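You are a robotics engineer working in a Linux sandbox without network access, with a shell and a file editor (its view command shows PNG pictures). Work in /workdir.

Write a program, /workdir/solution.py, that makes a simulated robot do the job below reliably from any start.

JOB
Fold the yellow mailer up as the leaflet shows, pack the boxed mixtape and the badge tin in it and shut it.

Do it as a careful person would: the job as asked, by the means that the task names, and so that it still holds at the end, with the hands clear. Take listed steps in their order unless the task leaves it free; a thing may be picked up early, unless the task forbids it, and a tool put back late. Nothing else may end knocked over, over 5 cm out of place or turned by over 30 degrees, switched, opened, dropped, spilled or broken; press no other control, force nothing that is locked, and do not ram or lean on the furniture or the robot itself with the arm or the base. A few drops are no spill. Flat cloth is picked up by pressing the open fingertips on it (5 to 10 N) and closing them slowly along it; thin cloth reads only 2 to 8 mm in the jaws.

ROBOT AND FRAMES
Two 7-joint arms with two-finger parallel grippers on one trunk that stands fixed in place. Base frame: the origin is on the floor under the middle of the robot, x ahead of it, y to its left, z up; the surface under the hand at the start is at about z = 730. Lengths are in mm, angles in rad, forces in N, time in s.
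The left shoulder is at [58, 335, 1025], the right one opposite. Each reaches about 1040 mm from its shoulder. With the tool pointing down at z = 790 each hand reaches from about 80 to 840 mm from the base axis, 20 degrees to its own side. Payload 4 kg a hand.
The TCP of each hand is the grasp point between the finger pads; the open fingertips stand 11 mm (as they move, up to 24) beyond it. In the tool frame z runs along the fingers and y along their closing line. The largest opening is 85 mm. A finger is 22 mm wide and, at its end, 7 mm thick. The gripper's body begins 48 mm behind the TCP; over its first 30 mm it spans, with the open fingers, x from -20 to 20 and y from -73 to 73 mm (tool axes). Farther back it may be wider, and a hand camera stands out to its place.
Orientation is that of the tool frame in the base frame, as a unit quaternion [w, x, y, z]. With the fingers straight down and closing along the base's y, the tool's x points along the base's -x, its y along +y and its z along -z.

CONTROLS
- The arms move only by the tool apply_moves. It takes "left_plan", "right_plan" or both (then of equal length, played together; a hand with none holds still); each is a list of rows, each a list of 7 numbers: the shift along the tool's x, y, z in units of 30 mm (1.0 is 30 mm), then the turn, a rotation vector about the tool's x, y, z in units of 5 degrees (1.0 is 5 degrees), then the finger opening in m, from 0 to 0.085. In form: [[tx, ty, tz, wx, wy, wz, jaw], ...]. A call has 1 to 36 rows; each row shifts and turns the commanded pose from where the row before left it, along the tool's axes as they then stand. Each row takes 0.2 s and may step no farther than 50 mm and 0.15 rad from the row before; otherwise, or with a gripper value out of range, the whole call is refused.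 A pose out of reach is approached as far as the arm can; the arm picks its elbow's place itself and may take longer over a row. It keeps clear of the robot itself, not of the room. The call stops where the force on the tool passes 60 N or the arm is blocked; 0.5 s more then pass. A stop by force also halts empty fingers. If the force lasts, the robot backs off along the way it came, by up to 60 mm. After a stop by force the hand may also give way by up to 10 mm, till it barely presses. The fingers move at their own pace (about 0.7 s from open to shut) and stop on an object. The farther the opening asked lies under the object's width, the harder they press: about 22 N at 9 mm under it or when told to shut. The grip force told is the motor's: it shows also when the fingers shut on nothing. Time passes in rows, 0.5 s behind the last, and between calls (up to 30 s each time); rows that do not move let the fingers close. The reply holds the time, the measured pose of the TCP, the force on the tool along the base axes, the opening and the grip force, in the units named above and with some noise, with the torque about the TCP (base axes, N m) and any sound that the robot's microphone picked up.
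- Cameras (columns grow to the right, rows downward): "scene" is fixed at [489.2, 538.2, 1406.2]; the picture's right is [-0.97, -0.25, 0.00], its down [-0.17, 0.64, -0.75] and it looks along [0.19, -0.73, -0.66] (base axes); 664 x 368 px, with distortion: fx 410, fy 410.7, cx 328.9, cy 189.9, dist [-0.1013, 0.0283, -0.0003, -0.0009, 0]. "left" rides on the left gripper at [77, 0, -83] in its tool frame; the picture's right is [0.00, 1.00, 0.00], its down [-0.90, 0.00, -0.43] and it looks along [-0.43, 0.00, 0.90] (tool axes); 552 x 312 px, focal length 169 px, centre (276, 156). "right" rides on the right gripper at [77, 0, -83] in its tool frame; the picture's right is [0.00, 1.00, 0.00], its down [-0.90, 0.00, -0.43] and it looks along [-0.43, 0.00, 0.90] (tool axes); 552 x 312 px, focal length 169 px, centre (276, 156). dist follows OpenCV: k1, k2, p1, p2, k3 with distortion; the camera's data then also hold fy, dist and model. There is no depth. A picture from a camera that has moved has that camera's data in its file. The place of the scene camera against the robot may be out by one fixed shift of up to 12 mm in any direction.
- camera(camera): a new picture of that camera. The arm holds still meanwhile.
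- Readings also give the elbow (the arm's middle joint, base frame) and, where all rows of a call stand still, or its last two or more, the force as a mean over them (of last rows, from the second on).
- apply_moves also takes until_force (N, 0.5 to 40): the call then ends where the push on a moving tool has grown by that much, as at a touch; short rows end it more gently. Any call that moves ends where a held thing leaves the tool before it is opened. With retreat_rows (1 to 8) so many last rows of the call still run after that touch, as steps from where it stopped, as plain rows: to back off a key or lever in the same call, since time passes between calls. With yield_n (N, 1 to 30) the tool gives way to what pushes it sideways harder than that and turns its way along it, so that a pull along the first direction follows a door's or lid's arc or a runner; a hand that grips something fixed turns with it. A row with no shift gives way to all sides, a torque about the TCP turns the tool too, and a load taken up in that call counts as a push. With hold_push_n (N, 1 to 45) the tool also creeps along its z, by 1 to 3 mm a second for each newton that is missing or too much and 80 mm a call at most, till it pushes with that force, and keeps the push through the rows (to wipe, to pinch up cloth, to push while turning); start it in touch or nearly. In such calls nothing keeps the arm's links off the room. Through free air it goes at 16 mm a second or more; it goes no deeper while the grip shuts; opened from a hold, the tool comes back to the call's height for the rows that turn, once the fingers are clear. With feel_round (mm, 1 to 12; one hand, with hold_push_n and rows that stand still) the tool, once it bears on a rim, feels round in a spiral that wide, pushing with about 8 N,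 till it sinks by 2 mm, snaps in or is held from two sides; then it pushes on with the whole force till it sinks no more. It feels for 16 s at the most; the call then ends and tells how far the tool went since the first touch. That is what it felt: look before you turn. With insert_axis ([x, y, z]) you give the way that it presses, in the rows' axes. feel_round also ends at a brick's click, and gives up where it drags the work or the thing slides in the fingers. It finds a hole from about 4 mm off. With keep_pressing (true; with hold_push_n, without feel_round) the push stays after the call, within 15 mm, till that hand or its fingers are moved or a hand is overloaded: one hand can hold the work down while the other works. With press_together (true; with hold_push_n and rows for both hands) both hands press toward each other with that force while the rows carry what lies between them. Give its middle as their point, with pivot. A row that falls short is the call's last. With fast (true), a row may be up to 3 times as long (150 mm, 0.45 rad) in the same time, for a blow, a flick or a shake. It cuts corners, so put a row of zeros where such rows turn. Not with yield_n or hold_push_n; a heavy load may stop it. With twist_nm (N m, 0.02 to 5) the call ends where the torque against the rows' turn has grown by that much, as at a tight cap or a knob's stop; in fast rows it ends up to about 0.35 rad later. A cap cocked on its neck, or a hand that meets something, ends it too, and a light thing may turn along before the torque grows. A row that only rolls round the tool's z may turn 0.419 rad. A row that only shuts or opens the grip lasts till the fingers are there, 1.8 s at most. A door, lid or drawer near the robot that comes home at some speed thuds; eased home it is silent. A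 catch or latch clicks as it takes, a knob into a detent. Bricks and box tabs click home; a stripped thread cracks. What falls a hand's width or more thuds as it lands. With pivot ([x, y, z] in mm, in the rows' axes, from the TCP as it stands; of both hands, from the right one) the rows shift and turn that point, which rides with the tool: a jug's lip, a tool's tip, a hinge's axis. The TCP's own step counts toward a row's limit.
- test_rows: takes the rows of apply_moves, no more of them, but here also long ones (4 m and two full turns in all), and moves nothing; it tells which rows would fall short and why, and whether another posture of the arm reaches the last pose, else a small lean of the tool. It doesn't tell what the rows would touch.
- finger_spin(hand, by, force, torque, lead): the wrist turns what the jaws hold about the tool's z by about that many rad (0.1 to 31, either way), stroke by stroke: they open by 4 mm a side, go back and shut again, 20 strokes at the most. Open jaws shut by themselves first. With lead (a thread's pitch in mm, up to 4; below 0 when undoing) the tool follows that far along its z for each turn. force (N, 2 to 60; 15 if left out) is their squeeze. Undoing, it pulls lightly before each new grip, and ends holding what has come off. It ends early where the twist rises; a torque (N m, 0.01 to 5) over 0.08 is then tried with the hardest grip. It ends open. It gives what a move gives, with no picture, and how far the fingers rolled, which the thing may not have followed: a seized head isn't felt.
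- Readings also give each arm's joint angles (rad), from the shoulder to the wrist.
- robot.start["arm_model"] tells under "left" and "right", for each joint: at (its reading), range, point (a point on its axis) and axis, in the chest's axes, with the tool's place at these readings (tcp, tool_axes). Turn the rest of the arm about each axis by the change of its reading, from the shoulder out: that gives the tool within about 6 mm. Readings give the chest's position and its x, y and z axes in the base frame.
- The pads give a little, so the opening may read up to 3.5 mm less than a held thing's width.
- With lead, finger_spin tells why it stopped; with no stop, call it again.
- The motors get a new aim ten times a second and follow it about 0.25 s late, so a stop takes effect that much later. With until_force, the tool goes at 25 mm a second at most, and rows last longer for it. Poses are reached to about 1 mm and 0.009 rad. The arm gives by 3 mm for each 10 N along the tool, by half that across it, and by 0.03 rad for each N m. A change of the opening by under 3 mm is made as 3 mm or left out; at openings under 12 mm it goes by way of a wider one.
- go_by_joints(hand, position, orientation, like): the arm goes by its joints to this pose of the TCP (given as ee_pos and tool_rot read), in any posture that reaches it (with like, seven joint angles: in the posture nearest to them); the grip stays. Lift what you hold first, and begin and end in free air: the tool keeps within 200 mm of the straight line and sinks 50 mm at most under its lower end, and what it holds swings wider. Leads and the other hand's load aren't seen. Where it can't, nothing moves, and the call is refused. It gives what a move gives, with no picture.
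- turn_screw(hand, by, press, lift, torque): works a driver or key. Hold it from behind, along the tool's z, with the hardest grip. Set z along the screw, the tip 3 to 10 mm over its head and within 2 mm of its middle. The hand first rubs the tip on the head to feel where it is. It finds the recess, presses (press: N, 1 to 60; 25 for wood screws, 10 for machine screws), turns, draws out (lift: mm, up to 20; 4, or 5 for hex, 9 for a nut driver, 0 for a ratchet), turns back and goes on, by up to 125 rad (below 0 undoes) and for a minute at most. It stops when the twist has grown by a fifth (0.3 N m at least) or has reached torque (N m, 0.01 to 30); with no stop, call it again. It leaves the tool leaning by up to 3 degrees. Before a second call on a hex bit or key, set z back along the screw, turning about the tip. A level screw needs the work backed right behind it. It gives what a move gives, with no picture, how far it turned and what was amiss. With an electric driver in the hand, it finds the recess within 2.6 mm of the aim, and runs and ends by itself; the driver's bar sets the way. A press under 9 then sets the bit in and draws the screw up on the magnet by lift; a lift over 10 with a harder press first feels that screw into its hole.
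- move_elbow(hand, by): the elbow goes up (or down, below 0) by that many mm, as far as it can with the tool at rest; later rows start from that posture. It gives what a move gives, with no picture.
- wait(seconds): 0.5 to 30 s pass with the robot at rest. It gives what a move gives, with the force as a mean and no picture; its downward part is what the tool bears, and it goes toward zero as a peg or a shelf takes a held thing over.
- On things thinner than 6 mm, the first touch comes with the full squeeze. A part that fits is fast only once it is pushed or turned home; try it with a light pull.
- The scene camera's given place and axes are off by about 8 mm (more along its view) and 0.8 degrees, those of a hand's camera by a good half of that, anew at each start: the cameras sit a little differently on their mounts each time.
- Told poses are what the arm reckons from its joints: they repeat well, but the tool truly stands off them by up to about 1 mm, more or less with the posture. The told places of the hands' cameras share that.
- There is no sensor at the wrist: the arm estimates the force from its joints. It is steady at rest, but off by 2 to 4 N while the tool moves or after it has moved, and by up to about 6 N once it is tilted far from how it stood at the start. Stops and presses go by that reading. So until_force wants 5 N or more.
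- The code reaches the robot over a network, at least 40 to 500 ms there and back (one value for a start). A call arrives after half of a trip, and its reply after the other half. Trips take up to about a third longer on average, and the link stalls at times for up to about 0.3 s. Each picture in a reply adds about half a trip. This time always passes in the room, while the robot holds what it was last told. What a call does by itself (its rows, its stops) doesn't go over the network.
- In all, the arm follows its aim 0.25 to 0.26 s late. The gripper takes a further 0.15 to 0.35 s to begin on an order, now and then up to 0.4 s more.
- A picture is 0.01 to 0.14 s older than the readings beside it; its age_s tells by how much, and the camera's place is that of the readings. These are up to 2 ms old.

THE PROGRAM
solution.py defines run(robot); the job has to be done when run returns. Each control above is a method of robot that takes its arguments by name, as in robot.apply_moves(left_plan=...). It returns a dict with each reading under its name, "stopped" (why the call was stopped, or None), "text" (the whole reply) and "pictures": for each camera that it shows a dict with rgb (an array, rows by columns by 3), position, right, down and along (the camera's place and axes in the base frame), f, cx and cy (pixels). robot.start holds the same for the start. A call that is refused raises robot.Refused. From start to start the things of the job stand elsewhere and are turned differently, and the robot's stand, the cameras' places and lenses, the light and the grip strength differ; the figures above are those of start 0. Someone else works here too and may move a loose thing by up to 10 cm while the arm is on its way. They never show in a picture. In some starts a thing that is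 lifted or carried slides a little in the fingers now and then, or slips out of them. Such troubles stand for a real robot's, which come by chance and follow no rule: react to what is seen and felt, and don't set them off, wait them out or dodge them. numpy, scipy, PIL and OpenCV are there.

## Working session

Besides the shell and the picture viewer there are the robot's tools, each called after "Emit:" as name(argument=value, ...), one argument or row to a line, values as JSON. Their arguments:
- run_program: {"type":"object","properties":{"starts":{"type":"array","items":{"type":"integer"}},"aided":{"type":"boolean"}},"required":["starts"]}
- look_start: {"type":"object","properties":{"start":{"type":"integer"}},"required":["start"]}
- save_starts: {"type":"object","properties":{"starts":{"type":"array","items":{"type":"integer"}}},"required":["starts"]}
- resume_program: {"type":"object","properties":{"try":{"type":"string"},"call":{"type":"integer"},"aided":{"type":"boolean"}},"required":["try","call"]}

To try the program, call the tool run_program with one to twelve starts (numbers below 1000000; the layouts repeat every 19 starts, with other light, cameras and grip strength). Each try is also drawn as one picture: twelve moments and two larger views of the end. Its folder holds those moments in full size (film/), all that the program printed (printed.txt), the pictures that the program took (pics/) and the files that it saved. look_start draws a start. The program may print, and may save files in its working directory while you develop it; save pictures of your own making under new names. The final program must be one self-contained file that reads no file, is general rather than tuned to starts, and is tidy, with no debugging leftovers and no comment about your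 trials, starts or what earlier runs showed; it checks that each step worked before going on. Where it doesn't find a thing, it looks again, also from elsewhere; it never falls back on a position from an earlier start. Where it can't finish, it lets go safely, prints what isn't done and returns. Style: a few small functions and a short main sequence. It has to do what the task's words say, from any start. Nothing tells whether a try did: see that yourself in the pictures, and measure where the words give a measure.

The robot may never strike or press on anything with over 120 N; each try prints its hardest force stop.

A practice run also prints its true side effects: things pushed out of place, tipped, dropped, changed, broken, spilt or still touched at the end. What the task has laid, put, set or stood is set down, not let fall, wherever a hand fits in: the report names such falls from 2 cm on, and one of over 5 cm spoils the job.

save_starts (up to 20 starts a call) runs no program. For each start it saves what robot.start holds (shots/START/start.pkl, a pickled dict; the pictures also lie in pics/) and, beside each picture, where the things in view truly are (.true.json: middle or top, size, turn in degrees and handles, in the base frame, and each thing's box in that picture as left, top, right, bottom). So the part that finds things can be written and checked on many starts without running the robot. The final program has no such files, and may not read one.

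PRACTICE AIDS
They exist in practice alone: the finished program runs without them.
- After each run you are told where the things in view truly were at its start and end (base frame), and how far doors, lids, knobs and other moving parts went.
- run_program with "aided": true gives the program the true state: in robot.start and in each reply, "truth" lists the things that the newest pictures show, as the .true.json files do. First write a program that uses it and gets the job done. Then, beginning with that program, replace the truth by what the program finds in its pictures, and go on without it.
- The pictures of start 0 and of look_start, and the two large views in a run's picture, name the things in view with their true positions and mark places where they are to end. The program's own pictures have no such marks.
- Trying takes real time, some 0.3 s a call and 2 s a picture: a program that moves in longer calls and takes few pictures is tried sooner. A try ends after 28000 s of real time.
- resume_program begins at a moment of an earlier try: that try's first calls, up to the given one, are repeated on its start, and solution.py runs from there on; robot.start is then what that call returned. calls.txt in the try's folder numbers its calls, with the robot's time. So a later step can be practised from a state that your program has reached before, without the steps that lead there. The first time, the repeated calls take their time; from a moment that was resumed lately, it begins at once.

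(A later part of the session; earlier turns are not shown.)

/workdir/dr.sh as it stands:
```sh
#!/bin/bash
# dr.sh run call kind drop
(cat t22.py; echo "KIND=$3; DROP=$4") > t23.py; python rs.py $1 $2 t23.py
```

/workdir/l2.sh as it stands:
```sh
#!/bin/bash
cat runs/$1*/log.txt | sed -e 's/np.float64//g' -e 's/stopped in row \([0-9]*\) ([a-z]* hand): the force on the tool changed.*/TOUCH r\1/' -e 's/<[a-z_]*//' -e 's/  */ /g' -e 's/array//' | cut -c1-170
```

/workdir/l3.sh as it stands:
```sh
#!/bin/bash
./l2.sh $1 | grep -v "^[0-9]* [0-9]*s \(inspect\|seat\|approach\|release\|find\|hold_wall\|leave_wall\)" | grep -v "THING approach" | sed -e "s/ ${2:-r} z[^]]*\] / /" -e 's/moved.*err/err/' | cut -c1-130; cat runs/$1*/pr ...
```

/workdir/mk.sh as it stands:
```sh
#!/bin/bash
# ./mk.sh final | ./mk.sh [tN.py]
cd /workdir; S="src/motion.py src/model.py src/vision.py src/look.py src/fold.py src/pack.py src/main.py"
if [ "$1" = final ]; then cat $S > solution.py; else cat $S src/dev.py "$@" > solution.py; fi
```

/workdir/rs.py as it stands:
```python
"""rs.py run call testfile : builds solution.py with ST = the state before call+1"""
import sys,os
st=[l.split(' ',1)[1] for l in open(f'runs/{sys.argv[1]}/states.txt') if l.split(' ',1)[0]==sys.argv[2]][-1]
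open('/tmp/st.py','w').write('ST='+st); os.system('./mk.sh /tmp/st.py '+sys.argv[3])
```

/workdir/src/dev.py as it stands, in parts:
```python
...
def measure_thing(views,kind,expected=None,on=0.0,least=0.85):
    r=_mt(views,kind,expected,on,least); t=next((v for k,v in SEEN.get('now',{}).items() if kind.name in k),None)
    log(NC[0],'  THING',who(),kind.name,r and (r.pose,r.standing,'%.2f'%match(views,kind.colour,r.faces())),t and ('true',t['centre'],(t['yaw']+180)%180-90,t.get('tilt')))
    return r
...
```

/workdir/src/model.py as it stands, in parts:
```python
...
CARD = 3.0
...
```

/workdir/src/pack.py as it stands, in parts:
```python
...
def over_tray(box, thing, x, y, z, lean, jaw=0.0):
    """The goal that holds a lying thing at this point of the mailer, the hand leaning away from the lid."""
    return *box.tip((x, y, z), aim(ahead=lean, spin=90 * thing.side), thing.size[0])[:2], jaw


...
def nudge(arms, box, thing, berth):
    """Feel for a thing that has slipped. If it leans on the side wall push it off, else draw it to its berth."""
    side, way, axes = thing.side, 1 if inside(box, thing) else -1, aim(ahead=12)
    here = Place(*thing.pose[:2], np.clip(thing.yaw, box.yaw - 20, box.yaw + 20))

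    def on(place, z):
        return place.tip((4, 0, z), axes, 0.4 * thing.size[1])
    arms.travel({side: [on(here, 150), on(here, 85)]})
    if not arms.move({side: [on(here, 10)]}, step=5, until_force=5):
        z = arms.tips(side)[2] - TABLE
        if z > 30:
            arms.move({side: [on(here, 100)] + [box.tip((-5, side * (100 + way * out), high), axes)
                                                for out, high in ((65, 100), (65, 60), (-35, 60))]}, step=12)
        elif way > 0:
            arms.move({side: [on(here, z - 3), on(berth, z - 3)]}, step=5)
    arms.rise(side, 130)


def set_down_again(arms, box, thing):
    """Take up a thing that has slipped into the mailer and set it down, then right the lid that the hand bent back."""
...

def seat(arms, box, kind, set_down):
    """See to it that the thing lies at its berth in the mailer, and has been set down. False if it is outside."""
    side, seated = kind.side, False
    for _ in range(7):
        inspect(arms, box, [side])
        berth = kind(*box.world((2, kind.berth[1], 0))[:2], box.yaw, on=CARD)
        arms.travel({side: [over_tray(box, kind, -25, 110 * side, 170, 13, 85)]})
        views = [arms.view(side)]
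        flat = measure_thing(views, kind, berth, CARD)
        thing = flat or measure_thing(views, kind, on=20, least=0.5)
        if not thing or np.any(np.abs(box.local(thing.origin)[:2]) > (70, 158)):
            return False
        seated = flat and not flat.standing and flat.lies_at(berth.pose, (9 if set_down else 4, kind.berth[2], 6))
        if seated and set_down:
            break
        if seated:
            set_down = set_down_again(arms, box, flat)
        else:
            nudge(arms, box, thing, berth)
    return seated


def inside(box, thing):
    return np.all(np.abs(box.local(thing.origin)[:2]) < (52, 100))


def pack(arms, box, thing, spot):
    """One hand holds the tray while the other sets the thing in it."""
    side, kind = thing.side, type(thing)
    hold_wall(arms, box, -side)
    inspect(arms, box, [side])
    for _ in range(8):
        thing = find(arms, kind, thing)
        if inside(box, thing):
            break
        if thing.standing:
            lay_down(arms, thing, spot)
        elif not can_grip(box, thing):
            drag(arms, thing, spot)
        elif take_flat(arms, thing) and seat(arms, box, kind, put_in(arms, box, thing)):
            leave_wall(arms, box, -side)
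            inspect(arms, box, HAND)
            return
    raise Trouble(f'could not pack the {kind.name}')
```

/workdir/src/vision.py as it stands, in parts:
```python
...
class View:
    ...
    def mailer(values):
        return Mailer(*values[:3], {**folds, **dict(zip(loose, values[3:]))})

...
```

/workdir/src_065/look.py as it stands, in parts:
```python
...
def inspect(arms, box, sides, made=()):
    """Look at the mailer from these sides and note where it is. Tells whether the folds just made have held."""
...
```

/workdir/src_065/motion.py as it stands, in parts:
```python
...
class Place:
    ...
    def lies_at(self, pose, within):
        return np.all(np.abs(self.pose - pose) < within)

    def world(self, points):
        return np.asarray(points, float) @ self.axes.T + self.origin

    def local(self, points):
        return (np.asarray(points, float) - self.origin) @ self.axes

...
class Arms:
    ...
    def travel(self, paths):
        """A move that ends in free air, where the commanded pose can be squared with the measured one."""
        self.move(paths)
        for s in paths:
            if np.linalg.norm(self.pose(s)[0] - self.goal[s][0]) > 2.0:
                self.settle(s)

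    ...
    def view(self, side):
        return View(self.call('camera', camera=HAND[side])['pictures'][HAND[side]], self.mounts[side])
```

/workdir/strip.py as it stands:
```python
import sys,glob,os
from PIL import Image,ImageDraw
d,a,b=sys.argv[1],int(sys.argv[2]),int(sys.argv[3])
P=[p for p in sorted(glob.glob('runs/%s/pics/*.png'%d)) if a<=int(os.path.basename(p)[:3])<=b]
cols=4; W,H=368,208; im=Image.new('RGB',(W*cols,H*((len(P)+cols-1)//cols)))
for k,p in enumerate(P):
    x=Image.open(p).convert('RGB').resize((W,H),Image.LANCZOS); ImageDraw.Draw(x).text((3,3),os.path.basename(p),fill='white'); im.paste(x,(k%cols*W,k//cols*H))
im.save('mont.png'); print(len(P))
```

```bash
cd /workdir && ./l3.sh 076; grep -n "close_on\|put_in" runs/065_start301/log.txt | tail -8 | cut -c1-100; ./dr.sh 065_start301 159 Tin 78
```

```text
1 265s put_in l z82 w85.3 F[ 1 2 -2] 
2 268s put_in l z70 w0.0 F[ 0 1 -2] 
6 BOX inspect [558. 0.2 -0.4] err [-0.2 -0.8 -0.4] {'back': 90, 'front': 90, 'LFe': 89, 'Linner': 87, 'Louter': 89, 'Lwall top': 9
8 THING seat mixtape (([547. , 169.5, -0.1]), False, '0.96') ('true', [546.0, 166.0, 738.0], 0.0, 180)
OUTSIDE
14 BOX inspect [557.7 0.1 -0.2] err [-0.5 -0.9 -0.2] 
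16 THING find mixtape None ('true', [546.0, 166.0, 738.0], 0.0, 180)
18 THING find mixtape (([547. , 166. , -0.5]), False, '0.99') ('true', [546.0, 166.0, 738.0], 0.0, 180)
23 295s drag l z33 w0.0 F[ 0 0 -1] 
24 296s drag l z23 w0.0 F[-1 -1 -1] TOUCH r5
25 300s drag l z22 w0.0 F[-2 -2 5] 
26 301s drag l z58 w0.0 F[-1 0 -1] 
29 THING find mixtape (([671.7, 381.8, 0. ]), False, '0.99') None
34 309s close_on l z11 w85.3 F[ 1 -1 1] 
35 312s close_on l z6 w68.9 F[ 1 -1 2] 
36 313s close_on l z20 w68.9 F[ 1 0 -3] 
37 317s put_in l z56 w68.9 F[-1 0 -2] 
38 319s lower l z20 w68.9 F[-3 1 5] 
39 320s put_in l z20 w68.9 F[-3 2 5] 
43 BOX inspect [557.5 1.1 0.1] err [-0.3 -0.5 -0.4] 
45 THING seat mixtape (([560.6, 27. , 0.1]), False, '1.00') ('true', [561.0, 29.0, 741.0], 0.0, 180)
49 BOX inspect [557.8 2. -0.3] err [-0.6 -0.8 -0.5] 
51 BOX inspect [558.1 1.8 -0.2] err [-0.3 -1. -0.4] 
52 TP end ('thing', ([ 3.7, 27.2, 11. ]), 0, 180) [558.4 2.8 0.2] {'back': 89, 'front': 89, 'Lwing': 0, 'lid': -1, 'Rwing': 2, 'tu
148:157 322s close_on<take_flat l z62 w50.5 F[-2  3 35] r z22 w85.2 F[0 0 1]  
149:158 324s close_on<take_flat l z62 w50.5 F[-2  3 35] r z12 w49.6 F[1 0 1]  
150:159 325s close_on<take_flat l z62 w50.5 F[-2  3 35] r z26 w49.6 F[0 0 0]  
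151:160 329s put_in<pack l z62 w50.5 F[-2  2 35] r z57 w49.6 F[-2 -1  0]  
152:161 332s put_in<pack l z62 w50.5 F[-2  3 35] r z19 w49.6 F[0 0 0]  
153:162 332s put_in<pack l z62 w50.5 F[-2  3 35] r z18 w49.6 F[-1 -1  0]  
154:163 334s put_in<pack l z62 w49.9 F[-2  3 34] r z19 w56.1 F[-1 -2  0]  
155:164 335s put_in<pack l z62 w49.9 F[-2  3 35] r z111 w56.4 F[0 0 1]  
```

Emit:
resume_program(
  try="runs/065_start301",
  call=159,
  aided=true,
)

```text
start 301: the program ran to its end; ended at 381 s after 36 calls; force stops 0; side effects: none; picture: runs/077_start301/film.png
truly, at the start (base frame, mm): yellow mailer middle [632.0, -134.0, 731.0], turned -97.0 degrees; boxed mixtape middle [764.0, 164.0, 764.0], turned -118.0 degrees; yellow mailer inside top [636.0, -134.0, 733.0], turned -97.0 degrees; badge tin middle [759.0, -337.0, 740.0], turned -94.0 degrees
truly, at the end (base frame, mm): yellow mailer middle [558.0, -2.0, 731.0], turned -89.0 degrees; boxed mixtape middle [562.0, 27.0, 741.0], turned -89.0 degrees; yellow mailer inside top [562.0, -2.0, 733.0], turned -89.0 degrees; badge tin middle [558.0, -57.0, 743.0], turned -102.0 degrees; yellow mailer left wall top middle [557.0, 99.0, 780.0], turned to 92.2 degrees (shut 90.0, open 0.0); yellow mailer left lid wing middle [607.0, 109.0, 833.0], turned to -1.9 degrees (shut 90.0, open 0.0); yellow mailer left outer wall middle [557.0, 102.0, 756.0], turned to 89.4 degrees (shut 90.0, open 0.0); yellow mailer left front ear middle [527.0, 98.0, 755.0], turned to 89.4 degrees (shut 90.0, open 0.0); yellow mailer left inner wall middle [557.0, 95.0, 756.0], turned to 86.9 degrees (shut 90.0, open 0.0); yellow mailer left back ear middle [586.0, 99.0, 754.0], turned to 89.4 degrees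 (shut 90.0, open 0.0); yellow mailer lid middle [609.0, -1.0, 831.0], turned to 1.0 degrees (shut 90.0, open 0.0); yellow mailer front wall middle [506.0, -3.0, 756.0], turned to 89.6 degrees (shut 90.0, open 0.0); yellow mailer tuck flap middle [606.0, -1.0, 903.0], turned to -0.0 degrees (shut 90.0, open 0.0); yellow mailer back wall middle [610.0, -1.0, 756.0], turned to 90.8 degrees (shut 90.0, open 0.0); yellow mailer right wall top middle [560.0, -102.0, 780.0], turned to 93.0 degrees (shut 90.0, open 0.0); yellow mailer right lid wing middle [610.0, -110.0, 833.0], turned to 1.8 degrees (shut 90.0, open 0.0)
truly, parts that move: yellow mailer left front ear turns from 90 (shut) to 0 (open) degrees: -0 at the start, -60.7 to 164.8 on the way, 89.4 at the end; yellow mailer left inner wall turns from 90 (shut) to 0 (open) degrees: 0 at the start, 0 to 110.3 on the way, 86.9 at the end; yellow mailer left wall top turns from 90 (shut) to 0 (open) degrees: 0 at the start, -0.1 to 93.7 on the way, 92.2 at the end; yellow mailer left outer wall turns from 90 (shut) to 0 (open) degrees: 0 at the start, 0 to 90.5 on the way, 89.4 at the end; yellow mailer left back ear turns from 90 (shut) to 0 (open) degrees: 0 at the start, -47 to 161.8 on the way, 89.4 at the end; yellow mailer front wall turns from 90 (shut) to 0 (open) degrees: 0 at the start, -1.2 to 155.4 on the way, 89.6 at the end; yellow mailer right front ear turns from 90 (shut) to 0 (open) degrees: -0 at the start, -60.7 to 164 on the way, 89.4 at the end; yellow mailer right outer wall turns from 90 (shut) to 0 (open) degrees: 0 at the start, 0 to 90.5 on the way, 89.4 at the end
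```

```bash
cd /workdir && ./l3.sh 077 l; python strip.py 077_start301 0 999
```

```text
1 330s put_in r z89 w85.2 F[ 0 -1 1] 
2 332s put_in r z76 w0.0 F[ 0 -1 1] 
6 BOX inspect [556.3 -0.7 1. ] err [-1.3 0.6 0.2] {'back': 89, 'front': 90, 'LBe': 90, 'LFe': 90, 'Linner': 87, 'Louter': 90, 'Lwa
8 THING seat badge tin (([548.1, -60.8, 0. ]), False, '0.99') ('true', [547.0, -63.0, 743.0], -13.0, 0)
9 344s nudge r z86 w20.1 F[-1 -1 1] 
10 347s nudge r z26 w20.1 F[ 0 -1 1] TOUCH r14
11 349s nudge r z26 w20.1 F[-2 -2 8] 
12 350s nudge r z106 w20.1 F[0 0 2] 
14 BOX inspect [556.2 -0.7 0.9] err [-1.5 0.8 0.1] 
16 THING seat badge tin (([558.3, -51.9, 0. ]), False, '0.99') ('true', [557.0, -55.0, 743.0], -13.0, 0)
21 359s set_down_again r z33 w55.2 F[0 0 3] 
22 361s set_down_again r z11 w55.2 F[-5 -3 14] 
23 363s set_down_again r z9 w49.9 F[-3 -1 11] 
24 366s set_down_again r z24 w49.9 F[-1 -2 0] 
25 367s lower r z12 w49.9 F[-2 -1 2] 
28 373s set_down_again r z219 w70.4 F[0 0 0] 
30 BOX inspect [556.8 -0.8 1.3] err [-1.6 1. 0.4] 
32 THING seat badge tin (([558.6, -55.4, 0. ]), False, '0.99') ('true', [558.0, -57.0, 743.0], -12.0, 0)
35 BOX inspect [557.2 -0.1 1.2] err [-1.2 1.7 0.3] {'RFe': 89}
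36 TP end ('thing', ([ -1.3, -55.2, 13. ]), -13, 0) [558.4 -1.8 0.9] {'back': 91, 'front': 90, 'Lwing': -2, 'lid': 1, 'tuck flap':
10
```

```bash
cd /workdir && sed -i 's/        if z > 30:/        if z > 35:/' src/pack.py && ./dr.sh 065_start301 159 Tin 108
```

```text
(no output)
```

Emit:
resume_program(
  try="runs/065_start301",
  call=159,
  aided=true,
)

```text
start 301: the program ran to its end; ended at 436 s after 60 calls; force stops 0; side effects: none; picture: runs/078_start301/film.png
truly, at the start (base frame, mm): yellow mailer middle [632.0, -134.0, 731.0], turned -97.0 degrees; boxed mixtape middle [764.0, 164.0, 764.0], turned -118.0 degrees; yellow mailer inside top [636.0, -134.0, 733.0], turned -97.0 degrees; badge tin middle [759.0, -337.0, 740.0], turned -94.0 degrees
truly, at the end (base frame, mm): yellow mailer middle [559.0, -1.0, 731.0], turned -89.0 degrees; boxed mixtape middle [562.0, 29.0, 741.0], turned -89.0 degrees; yellow mailer inside top [563.0, -1.0, 733.0], turned -89.0 degrees; badge tin middle [559.0, -56.0, 743.0], turned 83.0 degrees; yellow mailer left wall top middle [556.0, 99.0, 780.0], turned to 92.6 degrees (shut 90.0, open 0.0); yellow mailer left lid wing middle [607.0, 109.0, 833.0], turned to -1.8 degrees (shut 90.0, open 0.0); yellow mailer left outer wall middle [556.0, 102.0, 756.0], turned to 89.4 degrees (shut 90.0, open 0.0); yellow mailer left inner wall middle [557.0, 95.0, 756.0], turned to 86.6 degrees (shut 90.0, open 0.0); yellow mailer lid middle [609.0, 0.0, 831.0], turned to 1.0 degrees (shut 90.0, open 0.0); yellow mailer front wall middle [506.0, -3.0, 756.0], turned to 90.0 degrees (shut 90.0, open 0.0); yellow mailer tuck flap middle [607.0, -1.0, 903.0], turned to -0.2 degrees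 (shut 90.0, open 0.0); yellow mailer back wall middle [611.0, 0.0, 756.0], turned to 90.6 degrees (shut 90.0, open 0.0); yellow mailer right wall top middle [561.0, -102.0, 780.0], turned to 92.8 degrees (shut 90.0, open 0.0); yellow mailer right front ear middle [531.0, -102.0, 755.0], turned to 89.4 degrees (shut 90.0, open 0.0); yellow mailer right lid wing middle [611.0, -110.0, 833.0], turned to 1.8 degrees (shut 90.0, open 0.0); yellow mailer right outer wall middle [561.0, -105.0, 756.0], turned to 89.4 degrees (shut 90.0, open 0.0)
truly, parts that move: yellow mailer left wall top turns from 90 (shut) to 0 (open) degrees: 93 at the start, 92.6 to 94 on the way, 92.6 at the end; yellow mailer left outer wall turns from 90 (shut) to 0 (open) degrees: 90.5 at the start, 89.4 to 90.5 on the way, 89.4 at the end; yellow mailer left inner wall turns from 90 (shut) to 0 (open) degrees: 87.5 at the start, 86.5 to 87.5 on the way, 86.6 at the end; yellow mailer left lid wing turns from 90 (shut) to 0 (open) degrees: -1.9 at the start, -1.9 to -1.8 on the way, -1.8 at the end; yellow mailer front wall turns from 90 (shut) to 0 (open) degrees: 89.4 at the start, 89.4 to 90 on the way, 90 at the end; yellow mailer back wall turns from 90 (shut) to 0 (open) degrees: 89.4 at the start, 85 to 90.8 on the way, 90.6 at the end; yellow mailer lid turns from 90 (shut) to 0 (open) degrees: -1.3 at the start, -7.2 to 1 on the way, 1 at the end; yellow mailer tuck flap turns from 90 (shut) to 0 (open) degrees: -0.1 at the start, -0.3 to -0.1 on the way, -0.2 at the end
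```

```bash
cd /workdir && ./l3.sh 078 l; python strip.py 078_start301 0 999
```

```text
1 330s put_in r z89 w85.2 F[-1 -1 0] 
2 332s put_in r z76 w0.0 F[ 0 -1 1] 
6 BOX inspect [556.4 -0.6 0.9] err [-1.3 0.7 0.1] {'back': 89, 'front': 90, 'Linner': 87, 'Louter': 90, 'Lwall top': 93, 'RBe': 89
8 THING seat badge tin (([536.7, -21.1, 0. ]), False, '0.90') ('true', [545.0, -52.0, 752.0], 1.0, 160)
9 344s nudge r z85 w20.1 F[ 0 -1 1] 
10 346s nudge r z40 w20.1 F[-1 -1 2] TOUCH r11
11 353s nudge r z60 w0.0 F[ 0 -1 1] 
12 354s nudge r z106 w0.0 F[ 0 -1 1] 
14 BOX inspect [556.2 -0.5 0.8] err [-1.4 1. -0. ] 
16 THING seat badge tin (([542.9, -22.4, 0. ]), False, '0.92') ('true', [545.0, -52.0, 751.0], 1.0, 160)
17 363s nudge r z85 w20.1 F[0 0 2] 
18 366s nudge r z41 w20.1 F[ 0 -1 2] TOUCH r11
19 373s nudge r z60 w0.0 F[-1 -2 0] 
20 374s nudge r z106 w0.0 F[ 0 -1 1] 
22 BOX inspect [556.1 -0.9 1. ] err [-1.7 0.6 0.5] 
24 THING seat badge tin (([541.9, -20.7, 0. ]), False, '0.94') ('true', [545.0, -53.0, 751.0], 1.0, 160)
25 382s nudge r z84 w20.5 F[-1 -1 1] 
26 386s nudge r z26 w20.5 F[0 0 2] TOUCH r14
27 388s nudge r z25 w20.8 F[-2 1 5] 
28 389s nudge r z107 w20.5 F[ 0 -2 1] 
30 BOX inspect [556.2 -0.9 0.8] err [-1.4 0.7 0. ] 
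32 THING seat badge tin (([560.3, -69.8, 0. ]), False, '0.99') ('true', [560.0, -71.0, 743.0], -6.0, 180)
33 399s nudge r z86 w20.1 F[-2 -1 1] 
34 403s nudge r z26 w20.1 F[-1 -1 2] TOUCH r14
35 404s nudge r z26 w20.1 F[-1 -3 6] 
36 405s nudge r z106 w20.1 F[ 1 -1 0] 
38 BOX inspect [556.1 -0.7 1. ] err [-1.5 0.9 0.2] 
40 THING seat badge tin (([559.4, -52.7, 0. ]), False, '0.99') ('true', [559.0, -56.0, 743.0], -6.0, 180)
45 415s set_down_again r z34 w55.2 F[-4 -1 4] 
46 417s set_down_again r z10 w54.9 F[-7 -3 12] 
47 419s set_down_again r z9 w49.9 F[-5 -2 11] 
48 421s set_down_again r z24 w49.9 F[-2 -1 -1] 
49 422s lower r z13 w49.9 F[-2 0 3] 
52 428s set_down_again r z220 w70.4 F[-1 -1 0] 
54 BOX inspect [557. -0.4 1.6] err [-1.7 1.2 0.1] 
56 THING seat badge tin (([558.9, -54.9, 0. ]), False, '0.99') ('true', [559.0, -56.0, 743.0], -7.0, 180)
59 BOX inspect [557.6 -0.4 1.4] err [-1. 1. 0.] {'Router': 89}
60 TP end ('thing', ([ -0.9, -54.6, 13. ]), 172, 180) [558.6 -1.4 1.4] {'back': 91, 'front': 90, 'Lwing': -2, 'lid': 1, 'Rwing': 2
16
```

View /workdir/mont.png

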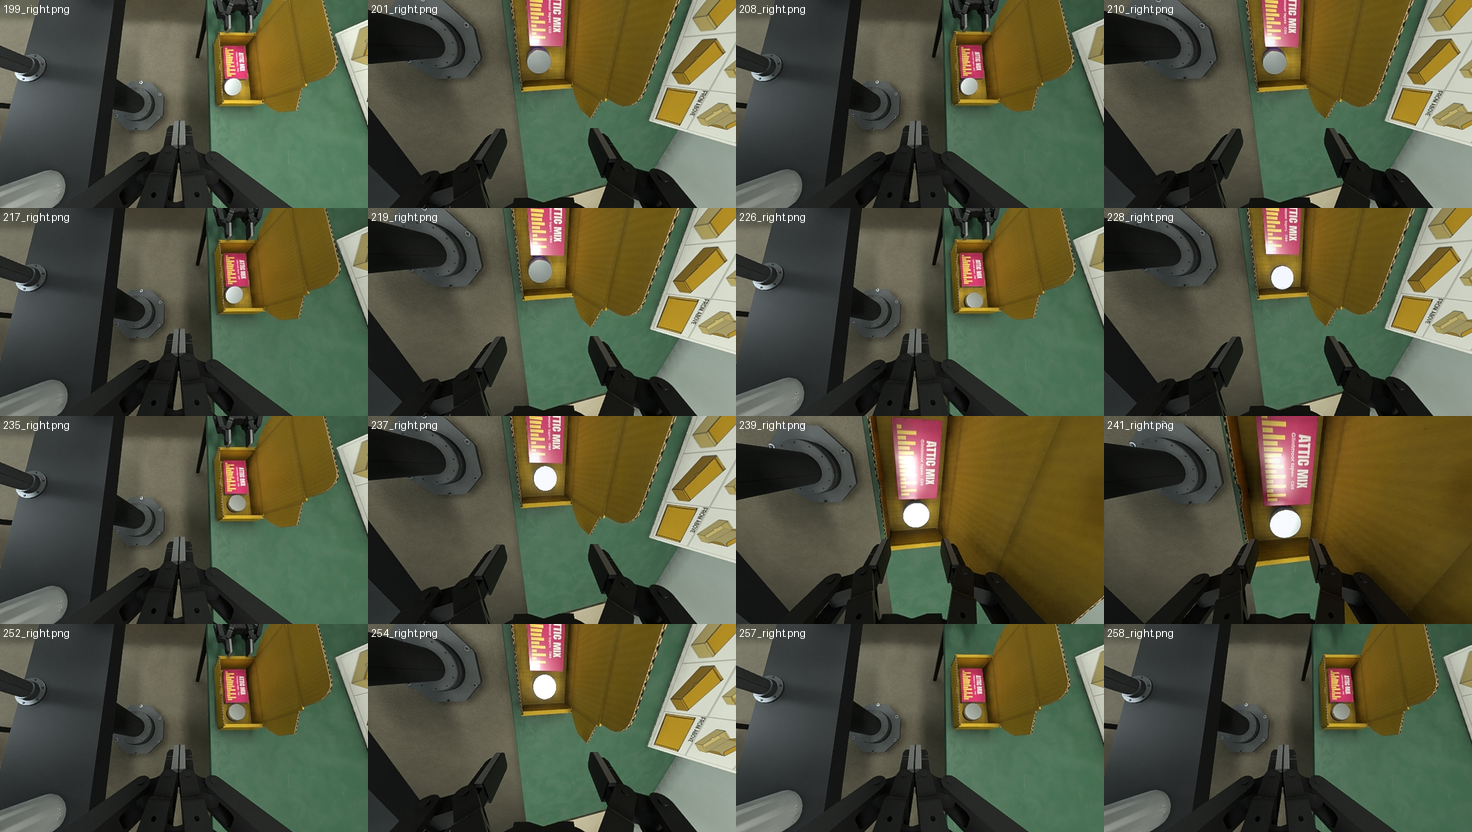

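```bash
cd /workdir && python - <<'EOF'
s=open('src/pack.py').read()
i=s.index('def seat('); j=s.index('def pack(')
s=s[:i]+'''def look_in(arms, box, berth, play):
    """Whether the thing lies at its berth, and where it is. A second look from elsewhere rules out glare."""
    kind, views = type(berth), []
    for x, y in ((-25, 110), (-45, 50)):
        arms.travel({kind.side: [over_tray(box, kind, x, y * kind.side, 170, 13, 85)]})
        views.append(arms.view(kind.side))
        thing = measure_thing(views[-1:], kind, berth, CARD)
        if thing and not thing.standing and thing.lies_at(berth.pose, play):
            return True, thing
    return False, measure_thing(views, kind, berth, CARD, least=0.5)


def seat(arms, box, kind, set_down):
    """See to it that the thing lies at its berth and has been set down there. False if it is outside the mailer."""
    for _ in range(7):
        inspect(arms, box, [kind.side])
        berth = kind(*box.world((2, kind.berth[1], 0))[:2], box.yaw, on=CARD)
        seated, thing = look_in(arms, box, berth, (9 if set_down else 4, kind.berth[2], 6))
        if seated and set_down or not thing or not within(box, thing, (70, 158)):
            break
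        if seated:
            set_down = set_down_again(arms, box, thing)
        else:
            nudge(arms, box, thing, berth)
    return seated


def within(box, thing, span=(52, 100)):
    return np.all(np.abs(box.local(thing.origin)[:2]) < span)


'''+s[j:]
s=s.replace("inside(box, thing)","within(box, thing)")
open('src/pack.py','w').write(s)
EOF
sed -n '/^def over_tray/,$p' src/pack.py; ./dr.sh 065_start220 133 Mixtape 100
```

```text
def over_tray(box, thing, x, y, z, lean, jaw=0.0):
    """The goal that holds a lying thing at this point of the mailer, the hand leaning away from the lid."""
    return *box.tip((x, y, z), aim(ahead=lean, spin=90 * thing.side), thing.size[0])[:2], jaw


def lower(arms, side, goal):
    """Lower what the hand holds toward the goal till it touches. False if that is too early, or it has slipped out."""
    width = arms.width(side)
    arms.move({side: [goal]}, step=5, carrying=True, until_force=8)
    return arms.width(side) > width - 8 and arms.pose(side)[0][2] < goal[0][2] + 12


def release(arms, thing):
    arms.move({thing.side: [arms.shifted(thing.side, 0, thing.size[0] + 6)] * 4})
    arms.loaded.discard(thing.side)
    arms.rise(thing.side, 130)


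def put_in(arms, box, thing):
    """Carry the held thing over the side wall and set it down in the mailer, or beside it if it will not go in."""
    side, (lowered, left, _) = thing.side, thing.berth
    path = [over_tray(box, thing, *way) for way in (
        (min(box.local(thing.origin)[0], 150), 300 * side, 27, 9), (3, 300 * side, 27, 9), (-13, 230 * side, 79, 13),
        (-13, lowered, 79, 13), (-3.5, lowered, 70, 9), (-1.5, lowered, 57, 9))]
    set_down = carry(arms, side, path) and lower(arms, side, over_tray(box, thing, 4.5, lowered, 18, 9))
    if set_down:
        carry(arms, side, [arms.shifted(side, (left - lowered) * box.axes[:, 1])], step=5)
    elif arms.width(side) > thing.size[0] - 8 and carry(arms, side, path[:0:-1]):
        lower(arms, side, over_tray(box, thing, 3, 300 * side, 14, 9))
    release(arms, thing)
    return set_down


def nudge(arms, box, thing, berth):
    """Feel for a thing that has slipped. If it leans on the side wall push it off, else draw it to its berth."""
    side, way, axes = thing.side, 1 if within(box, thing) else -1, aim(ahead=12)
    here = Place(*thing.pose[:2], np.clip(thing.yaw, box.yaw - 20, box.yaw + 20))

    def on(place, z):
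        return place.tip((4, 0, z), axes, 0.4 * thing.size[1])
    arms.travel({side: [on(here, 150), on(here, 85)]})
    if not arms.move({side: [on(here, 10)]}, step=5, until_force=5):
        z = arms.tips(side)[2] - TABLE
        if z > 35:
            arms.move({side: [on(here, 100)] + [box.tip((-5, side * (100 + way * out), high), axes)
                                                for out, high in ((65, 100), (65, 60), (-35, 60))]}, step=12)
        elif way > 0:
            arms.move({side: [on(here, z - 3), on(berth, z - 3)]}, step=5)
    arms.rise(side, 130)


def set_down_again(arms, box, thing):
    """Take up a thing that has slipped into the mailer and set it down, then right the lid that the hand bent back."""
    side, width = thing.side, thing.size[0]

    def around(z, lean, x=None, jaw=width + 5):
        at_x, at_y, _ = box.local(thing.origin)
        return over_tray(box, thing, at_x if x is None else x, at_y, z, lean, jaw)
    if not approach(arms, thing, lambda z: around(z, 9, -0.1 * z), (110, 75)):
        return False
    arms.move({side: [around(65, 6, 3), around(45, 2, 3), around(32, 2)]}, step=10)
    arms.move({side: [around(3, 2)]}, step=5, until_force=20)
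    arms.move({side: [arms.shifted(side, 0, width - 10)] * 5})
    arms.loaded.add(side)
    set_down = (abs(arms.width(side) - width) < 4 and carry(arms, side, [around(24, 2, jaw=0)], step=5)
                and lower(arms, side, over_tray(box, thing, 2, thing.berth[1], 12, 2)))
    release(arms, thing)
    arms.travel({side: [box.tip((x, 0, z), inward(side, 0), 70) for x, z in (
        (-20, 220), (66, 220), (66, 145), (0, 145), (0, 145), (54, 145), (54, 220))]})
    return set_down


def look_in(arms, box, berth, play):
    """Whether the thing lies at its berth, and where it is. A second look from elsewhere rules out glare."""
    kind, views = type(berth), []
    for x, y in ((-25, 110), (-45, 50)):
        arms.travel({kind.side: [over_tray(box, kind, x, y * kind.side, 170, 13, 85)]})
        views.append(arms.view(kind.side))
        thing = measure_thing(views[-1:], kind, berth, CARD)
        if thing and not thing.standing and thing.lies_at(berth.pose, play):
            return True, thing
    return False, measure_thing(views, kind, berth, CARD, least=0.5)


def seat(arms, box, kind, set_down):
    """See to it that the thing lies at its berth and has been set down there. False if it is outside the mailer."""
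    for _ in range(7):
        inspect(arms, box, [kind.side])
        berth = kind(*box.world((2, kind.berth[1], 0))[:2], box.yaw, on=CARD)
        seated, thing = look_in(arms, box, berth, (9 if set_down else 4, kind.berth[2], 6))
        if seated and set_down or not thing or not within(box, thing, (70, 158)):
            break
        if seated:
            set_down = set_down_again(arms, box, thing)
        else:
            nudge(arms, box, thing, berth)
    return seated


def within(box, thing, span=(52, 100)):
    return np.all(np.abs(box.local(thing.origin)[:2]) < span)


def pack(arms, box, thing, spot):
    """One hand holds the tray while the other sets the thing in it."""
    side, kind = thing.side, type(thing)
    hold_wall(arms, box, -side)
    inspect(arms, box, [side])
    for _ in range(8):
        thing = find(arms, kind, thing)
        if within(box, thing):
            break
        if thing.standing:
            lay_down(arms, thing, spot)
        elif not can_grip(box, thing):
            drag(arms, thing, spot)
        elif take_flat(arms, thing) and seat(arms, box, kind, put_in(arms, box, thing)):
            leave_wall(arms, box, -side)
            inspect(arms, box, HAND)
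            return
    raise Trouble(f'could not pack the {kind.name}')
```

Emit:
resume_program(
  try="runs/065_start220",
  call=133,
  aided=true,
)

```text
start 220: the program ran to its end; ended at 342 s after 48 calls; force stops 0; side effects: none; picture: runs/079_start220/film.png
truly, at the start (base frame, mm): yellow mailer middle [602.0, -96.0, 731.0], turned -81.0 degrees; boxed mixtape middle [692.0, 231.0, 764.0], turned -63.0 degrees; yellow mailer inside top [606.0, -95.0, 733.0], turned -81.0 degrees; badge tin middle [694.0, -392.0, 740.0], turned -82.0 degrees; yellow mailer right front ear middle [546.0, -229.0, 731.0], turned to -0.0 degrees (shut 90.0, open 0.0); yellow mailer right inner wall middle [630.0, -277.0, 731.0], turned to 0.0 degrees (shut 90.0, open 0.0); yellow mailer right wall top middle [626.0, -250.0, 731.0], turned to 0.0 degrees (shut 90.0, open 0.0); yellow mailer left inner wall middle [573.0, 85.0, 731.0], turned to 0.0 degrees (shut 90.0, open 0.0); yellow mailer right outer wall middle [622.0, -222.0, 731.0], turned to 0.0 degrees (shut 90.0, open 0.0); yellow mailer left wall top middle [577.0, 58.0, 731.0], turned to 0.0 degrees (shut 90.0, open 0.0); yellow mailer left outer wall middle [582.0, 31.0, 731.0], turned to 0.0 degrees (shut 90.0, open 0.0); yellow mailer left front ear middle [508.0, 13.0, 731.0], turned to -0.0 degrees (shut 90.0, open 0.0); yellow mailer left back ear middle [657.0, 37.0, 731.0], turned to 0.0 degrees (shut 90.0, open 0.0); yellow mailer right back ear middle [696.0, -205.0, 731.0], turned to 0.0 degrees (shut 90.0, open 0.0); yellow mailer front wall middle [526.0, -108.0, 731.0], turned to 0.0 degrees (shut 90.0, open 0.0); yellow mailer left lid wing middle [736.0, 36.0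, 731.0], turned to 0.0 degrees (shut 90.0, open 0.0)
truly, at the end (base frame, mm): yellow mailer middle [559.0, 1.0, 731.0], turned -90.0 degrees; boxed mixtape middle [558.0, 31.0, 741.0], turned -90.0 degrees; yellow mailer inside top [563.0, 1.0, 733.0], turned -90.0 degrees; badge tin middle [694.0, -392.0, 740.0], turned -82.0 degrees; yellow mailer right lid wing middle [608.0, -109.0, 833.0], turned to 1.6 degrees (shut 90.0, open 0.0); yellow mailer right wall top middle [558.0, -99.0, 780.0], turned to 93.1 degrees (shut 90.0, open 0.0); yellow mailer right outer wall middle [558.0, -103.0, 756.0], turned to 89.4 degrees (shut 90.0, open 0.0); yellow mailer right inner wall middle [558.0, -96.0, 756.0], turned to 86.0 degrees (shut 90.0, open 0.0); yellow mailer lid middle [609.0, 0.0, 831.0], turned to 1.3 degrees (shut 90.0, open 0.0); yellow mailer front wall middle [506.0, 1.0, 756.0], turned to 89.4 degrees (shut 90.0, open 0.0); yellow mailer tuck flap middle [607.0, 0.0, 903.0], turned to 0.9 degrees (shut 90.0, open 0.0); yellow mailer back wall middle [611.0, 0.0, 756.0], turned to 90.6 degrees (shut 90.0, open 0.0); yellow mailer left wall top middle [560.0, 101.0, 780.0], turned to 91.4 degrees (shut 90.0, open 0.0); yellow mailer left lid wing middle [610.0, 110.0, 833.0], turned to 0.0 degrees (shut 90.0, open 0.0); yellow mailer left outer wall middle [560.0, 104.0, 756.0], turned to 89.4 degrees (shut 90.0, open 0.0); yellow mailer left inner wall middle [560.0, 97.0, 756.0], turned to 87.8 degrees (shut 90.0, open 0.0)
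truly, parts that move: yellow mailer right front ear turns from 90 (shut) to 0 (open) degrees: -0 at the start, -0 to -0 on the way, -0 at the end; yellow mailer right inner wall turns from 90 (shut) to 0 (open) degrees: 0 at the start, 0 to 86.4 on the way, 86 at the end; yellow mailer right wall top turns from 90 (shut) to 0 (open) degrees: 0 at the start, 0 to 93.1 on the way, 93.1 at the end; yellow mailer left inner wall turns from 90 (shut) to 0 (open) degrees: 0 at the start, 0 to 87.8 on the way, 87.8 at the end; yellow mailer right outer wall turns from 90 (shut) to 0 (open) degrees: 0 at the start, 0 to 90.5 on the way, 89.4 at the end; yellow mailer left wall top turns from 90 (shut) to 0 (open) degrees: 0 at the start, 0 to 92.3 on the way, 91.4 at the end; yellow mailer left outer wall turns from 90 (shut) to 0 (open) degrees: 0 at the start, 0 to 89.4 on the way, 89.4 at the end; yellow mailer left front ear turns from 90 (shut) to 0 (open) degrees: -0 at the start, -0 to 89.4 on the way, 89.4 at the end
```

```bash
cd /workdir && ./l3.sh 079 | grep -v "s look_in"
```

```text
1 266s put_in l z82 w85.3 F[1 0 0] 
2 268s put_in l z69 w0.0 F[1 0 0] 
6 BOX inspect [558.3 0.3 -0.5] err [ 0.1 -0.7 -0.5] {'back': 90, 'front': 90, 'LFe': 89, 'Linner': 87, 'Louter': 89, 'Lwall top': 
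8 THING look_in mixtape (([548.8, 49.1, -0.2]), False, '0.92') ('true', [546.0, 47.0, 765.0], 0.0, 153)
10 THING look_in mixtape None ('true', [546.0, 47.0, 765.0], 0.0, 153)
10 THING look_in mixtape (([554.1, 48.7, -9.9]), False, '0.88') ('true', [546.0, 47.0, 765.0], 0.0, 153)
11 281s nudge l z85 w44.0 F[0 1 0] 
12 283s nudge l z61 w44.0 F[ 0 0 -1] TOUCH r7
13 289s nudge l z60 w0.0 F[ 1 0 -2] 
14 290s nudge l z107 w0.0 F[ 0 0 -1] 
16 BOX inspect [558.2 0.3 -0.6] err [-0.2 -0.7 -0.4] 
18 THING look_in mixtape (([547.2, 36.7, -1.3]), False, '0.99') ('true', [546.0, 40.0, 741.0], 0.0, 180)
20 THING look_in mixtape (([547. , 38.7, -1.5]), False, '0.99') ('true', [546.0, 40.0, 741.0], 0.0, 180)
20 THING look_in mixtape (([547.2, 36.5, -1.3]), False, '1.00') ('true', [546.0, 40.0, 741.0], 0.0, 180)
21 302s nudge l z86 w44.0 F[ 2 2 -2] 
22 305s nudge l z22 w44.0 F[2 0 0] TOUCH r15
23 307s nudge l z22 w44.3 F[-2 2 5] 
24 308s nudge l z108 w44.0 F[ 1 0 -2] 
26 BOX inspect [558.2 0.3 -0.3] err [-0. -0.7 -0.3] 
28 THING look_in mixtape (([558.1, 29.3, 0.3]), False, '0.99') ('true', [558.0, 30.0, 741.0], 0.0, 180)
33 319s set_down_again l z35 w74.0 F[-3 0 4] 
34 320s set_down_again l z15 w74.8 F[-6 3 16] 
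35 323s set_down_again l z14 w69.1 F[-6 2 18] 
36 324s set_down_again l z21 w69.1 F[-3 -2 -2] 
37 326s lower l z19 w69.1 F[-3 -1 0] TOUCH r3
40 333s set_down_again l z222 w70.5 F[ 1 -1 -1] 
42 BOX inspect [559.2 0.3 -0.7] err [-0. -0.5 -0.2] 
44 THING look_in mixtape (([558.1, 28.8, -1.3]), False, '1.00') ('true', [558.0, 31.0, 741.0], 0.0, 180)
47 BOX inspect [559.1 -0.4 -0.6] err [-0.1 -1.2 -0.1] 
48 TP end ('thing', ([-1.5, 30.2, 11. ]), 0, 180) [559.2 0.8 -0.5] {'back': 91, 'front': 89, 'Lwing': 0, 'lid': 1, 'Rwing': 2, 'tu
```

```bash
cd /workdir && cp -r src src_080 && ./mk.sh
```

```text
(no output)
```

Emit:
run_program(
  starts=[220,308,311,312,313,314,315,316,317,318,319,321],
  aided=true,
)

```text
start 220: the program ran to its end; ended at 417 s after 220 calls; force stops 0; side effects: none; picture: runs/080_start220/film.png
truly, at the start (base frame, mm): yellow mailer middle [602.0, -96.0, 731.0], turned -81.0 degrees; boxed mixtape middle [692.0, 231.0, 764.0], turned -63.0 degrees; yellow mailer inside top [606.0, -95.0, 733.0], turned -81.0 degrees; badge tin middle [694.0, -392.0, 740.0], turned -82.0 degrees; yellow mailer right front ear middle [546.0, -229.0, 731.0], turned to -0.0 degrees (shut 90.0, open 0.0); yellow mailer right inner wall middle [630.0, -277.0, 731.0], turned to 0.0 degrees (shut 90.0, open 0.0); yellow mailer right wall top middle [626.0, -250.0, 731.0], turned to 0.0 degrees (shut 90.0, open 0.0); yellow mailer left inner wall middle [573.0, 85.0, 731.0], turned to 0.0 degrees (shut 90.0, open 0.0); yellow mailer right outer wall middle [622.0, -222.0, 731.0], turned to 0.0 degrees (shut 90.0, open 0.0); yellow mailer left wall top middle [577.0, 58.0, 731.0], turned to 0.0 degrees (shut 90.0, open 0.0);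 yellow mailer left outer wall middle [582.0, 31.0, 731.0], turned to 0.0 degrees (shut 90.0, open 0.0); yellow mailer left front ear middle [508.0, 13.0, 731.0], turned to -0.0 degrees (shut 90.0, open 0.0); yellow mailer left back ear middle [657.0, 37.0, 731.0], turned to 0.0 degrees (shut 90.0, open 0.0); yellow mailer right back ear middle [696.0, -205.0, 731.0], turned to 0.0 degrees (shut 90.0, open 0.0); yellow mailer front wall middle [526.0, -108.0, 731.0], turned to 0.0 degrees (shut 90.0, open 0.0); yellow mailer left lid wing middle [736.0, 36.0, 731.0], turned to 0.0 degrees (shut 90.0, open 0.0)
truly, at the end (base frame, mm): yellow mailer inside top [567.0, 0.0, 733.0], turned -91.0 degrees; yellow mailer right wall top middle [562.0, -100.0, 780.0], turned to 92.9 degrees (shut 90.0, open 0.0); yellow mailer left wall top middle [565.0, 101.0, 780.0], turned to 92.3 degrees (shut 90.0, open 0.0); yellow mailer right outer wall middle [562.0, -103.0, 756.0], turned to 89.5 degrees (shut 90.0, open 0.0); yellow mailer left outer wall middle [565.0, 104.0, 756.0], turned to 89.4 degrees (shut 90.0, open 0.0); yellow mailer right lid wing middle [562.0, -92.0, 761.0], turned to 88.0 degrees (shut 90.0, open 0.0); yellow mailer left lid wing middle [565.0, 93.0, 761.0], turned to 89.8 degrees (shut 90.0, open 0.0); yellow mailer right inner wall middle [562.0, -96.0, 756.0], turned to 86.8 degrees (shut 90.0, open 0.0); yellow mailer left inner wall middle [565.0, 97.0, 756.0], turned to 86.9 degrees (shut 90.0, open 0.0); yellow mailer lid middle [564.0, 0.0, 779.0], turned to 90.9 degrees (shut 90.0, open 0.0); yellow mailer front wall middle [511.0, 1.0, 756.0], turned to 89.2 degrees (shut 90.0, open 0.0); yellow mailer back wall middle [615.0, 0.0,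 756.0], turned to 91.2 degrees (shut 90.0, open 0.0)
truly, parts that move: yellow mailer right front ear turns from 90 (shut) to 0 (open) degrees: -0 at the start, -66.7 to 164.7 on the way, 89.4 at the end; yellow mailer right inner wall turns from 90 (shut) to 0 (open) degrees: 0 at the start, 0 to 110.1 on the way, 86.8 at the end; yellow mailer right wall top turns from 90 (shut) to 0 (open) degrees: 0 at the start, 0 to 93.8 on the way, 92.9 at the end; yellow mailer left inner wall turns from 90 (shut) to 0 (open) degrees: 0 at the start, 0 to 110.5 on the way, 86.9 at the end; yellow mailer right outer wall turns from 90 (shut) to 0 (open) degrees: 0 at the start, 0 to 90.6 on the way, 89.5 at the end; yellow mailer left wall top turns from 90 (shut) to 0 (open) degrees: 0 at the start, -0.2 to 93.8 on the way, 92.3 at the end; yellow mailer left outer wall turns from 90 (shut) to 0 (open) degrees: 0 at the start, 0 to 90.6 on the way, 89.4 at the end; yellow mailer left front ear turns from 90 (shut) to 0 (open) degrees: -0 at the start, -66.7 to 164.5 on the way, 89.4 at the end

start 308: the program ran to its end; ended at 444 s after 216 calls; force stops 0; side effects: none; picture: runs/080_start308/film.png
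truly, at the start (base frame, mm): yellow mailer middle [619.0, -1.0, 731.0], turned -93.0 degrees; boxed mixtape middle [876.0, 204.0, 764.0], turned -106.0 degrees; yellow mailer inside top [623.0, -1.0, 733.0], turned -93.0 degrees; badge tin middle [735.0, -231.0, 740.0], turned -75.0 degrees; yellow mailer left front ear middle [549.0, 125.0, 731.0], turned to -0.0 degrees (shut 90.0, open 0.0); yellow mailer left inner wall middle [627.0, 182.0, 731.0], turned to 0.0 degrees (shut 90.0, open 0.0); yellow mailer left wall top middle [626.0, 155.0, 731.0], turned to 0.0 degrees (shut 90.0, open 0.0); yellow mailer left outer wall middle [624.0, 127.0, 731.0], turned to 0.0 degrees (shut 90.0, open 0.0); yellow mailer right front ear middle [538.0, -120.0, 731.0], turned to -0.0 degrees (shut 90.0, open 0.0); yellow mailer right inner wall middle [610.0, -184.0, 731.0], turned to 0.0 degrees (shut 90.0, open 0.0); yellow mailer front wall middle [542.0, 2.0, 731.0], turned to 0.0 degrees (shut 90.0, open 0.0); yellow mailer right wall top middle [612.0, -157.0, 731.0], turned to 0.0 degrees (shut 90.0, open 0.0); yellow mailer left back ear middle [700.0, 118.0, 731.0], turned to 0.0 degrees (shut 90.0, open 0.0); yellow mailer right outer wall middle [613.0, -129.0, 731.0], turned to 0.0 degrees (shut 90.0, open 0.0); yellow mailer right back ear middle [689.0, -127.0, 731.0], turned to 0.0 degrees (shut 90.0, open 0.0); yellow mailer back wall middle [696.0, -5.0, 731.0], turned to -0.0 degrees (shut 90.0, open 0.0)
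truly, at the end (base frame, mm): yellow mailer inside top [566.0, 1.0, 733.0], turned -90.0 degrees; yellow mailer left wall top middle [563.0, 101.0, 780.0], turned to 91.8 degrees (shut 90.0, open 0.0); yellow mailer right wall top middle [562.0, -100.0, 780.0], turned to 92.1 degrees (shut 90.0, open 0.0); yellow mailer left outer wall middle [563.0, 104.0, 756.0], turned to 89.4 degrees (shut 90.0, open 0.0); yellow mailer right outer wall middle [561.0, -103.0, 756.0], turned to 89.4 degrees (shut 90.0, open 0.0); yellow mailer left lid wing middle [563.0, 93.0, 761.0], turned to 89.1 degrees (shut 90.0, open 0.0); yellow mailer right lid wing middle [561.0, -92.0, 761.0], turned to 88.8 degrees (shut 90.0, open 0.0); yellow mailer left inner wall middle [563.0, 97.0, 756.0], turned to 87.4 degrees (shut 90.0, open 0.0); yellow mailer right inner wall middle [562.0, -96.0, 756.0], turned to 87.1 degrees (shut 90.0, open 0.0); yellow mailer lid middle [563.0, 1.0, 779.0], turned to 90.4 degrees (shut 90.0, open 0.0); yellow mailer tuck flap middle [512.0, 1.0, 756.0], turned to 89.1 degrees (shut 90.0, open 0.0); yellow mailer front wall middle [509.0, 1.0, 756.0], turned to 89.0 degrees (shut 90.0, open 0.0); yellow mailer back wall middle [614.0, 0.0, 756.0], turned to 91.5 degrees (shut 90.0, open 0.0)
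truly, parts that move: yellow mailer left front ear turns from 90 (shut) to 0 (open) degrees: -0 at the start, -65.8 to 167.7 on the way, 89.4 at the end; yellow mailer left inner wall turns from 90 (shut) to 0 (open) degrees: 0 at the start, 0 to 109.7 on the way, 87.4 at the end; yellow mailer left wall top turns from 90 (shut) to 0 (open) degrees: 0 at the start, 0 to 93.8 on the way, 91.8 at the end; yellow mailer left outer wall turns from 90 (shut) to 0 (open) degrees: 0 at the start, 0 to 90.6 on the way, 89.4 at the end; yellow mailer right front ear turns from 90 (shut) to 0 (open) degrees: -0 at the start, -65.8 to 164.6 on the way, 89.4 at the end; yellow mailer right inner wall turns from 90 (shut) to 0 (open) degrees: 0 at the start, 0 to 108.9 on the way, 87.1 at the end; yellow mailer front wall turns from 90 (shut) to 0 (open) degrees: 0 at the start, -0.8 to 156.9 on the way, 89 at the end; yellow mailer right wall top turns from 90 (shut) to 0 (open) degrees: 0 at the start, -0.1 to 93.5 on the way, 92.1 at the end

start 311: the program ran to its end; ended at 453 s after 220 calls; force stops 0; side effects: none; picture: runs/080_start311/film.png
truly, at the start (base frame, mm): yellow mailer middle [625.0, -74.0, 731.0], turned -111.0 degrees; boxed mixtape middle [701.0, 240.0, 764.0], turned -92.0 degrees; yellow mailer inside top [629.0, -76.0, 733.0], turned -111.0 degrees; badge tin middle [713.0, -391.0, 740.0], turned -114.0 degrees
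truly, at the end (base frame, mm): yellow mailer inside top [562.0, 0.0, 733.0], turned -89.0 degrees; yellow mailer left wall top middle [556.0, 100.0, 780.0], turned to 92.4 degrees (shut 90.0, open 0.0); yellow mailer right wall top middle [560.0, -100.0, 780.0], turned to 92.5 degrees (shut 90.0, open 0.0); yellow mailer left outer wall middle [556.0, 104.0, 756.0], turned to 89.4 degrees (shut 90.0, open 0.0); yellow mailer right outer wall middle [560.0, -103.0, 756.0], turned to 89.4 degrees (shut 90.0, open 0.0); yellow mailer left lid wing middle [556.0, 93.0, 761.0], turned to 88.6 degrees (shut 90.0, open 0.0); yellow mailer right lid wing middle [559.0, -92.0, 761.0], turned to 89.4 degrees (shut 90.0, open 0.0); yellow mailer left inner wall middle [556.0, 97.0, 756.0], turned to 86.8 degrees (shut 90.0, open 0.0); yellow mailer right inner wall middle [560.0, -96.0, 756.0], turned to 86.7 degrees (shut 90.0, open 0.0); yellow mailer lid middle [558.0, 0.0, 779.0], turned to 90.4 degrees (shut 90.0, open 0.0); yellow mailer tuck flap middle [508.0, -1.0, 756.0], turned to 89.1 degrees (shut 90.0, open 0.0); yellow mailer front wall middle [505.0, -1.0, 756.0], turned to 89.0 degrees (shut 90.0, open 0.0); yellow mailer back wall middle [610.0, 1.0, 756.0], turned to 91.4 degrees (shut 90.0, open 0.0)
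truly, parts that move: yellow mailer left front ear turns from 90 (shut) to 0 (open) degrees: -0 at the start, -58.5 to 168.6 on the way, 89.4 at the end; yellow mailer left inner wall turns from 90 (shut) to 0 (open) degrees: 0 at the start, 0 to 106.3 on the way, 86.8 at the end; yellow mailer left wall top turns from 90 (shut) to 0 (open) degrees: 0 at the start, -0.1 to 93.9 on the way, 92.4 at the end; yellow mailer left outer wall turns from 90 (shut) to 0 (open) degrees: 0 at the start, 0 to 90.6 on the way, 89.4 at the end; yellow mailer front wall turns from 90 (shut) to 0 (open) degrees: 0 at the start, -1.1 to 154.7 on the way, 89 at the end; yellow mailer left back ear turns from 90 (shut) to 0 (open) degrees: 0 at the start, -47.1 to 159.1 on the way, 89.5 at the end; yellow mailer right front ear turns from 90 (shut) to 0 (open) degrees: -0 at the start, -58.5 to 165.7 on the way, 89.5 at the end; yellow mailer right outer wall turns from 90 (shut) to 0 (open) degrees: 0 at the start, 0 to 90.6 on the way, 89.4 at the end

start 312: the program ran to its end; ended at 472 s after 213 calls; force stops 0; side effects: none; picture: runs/080_start312/film.png
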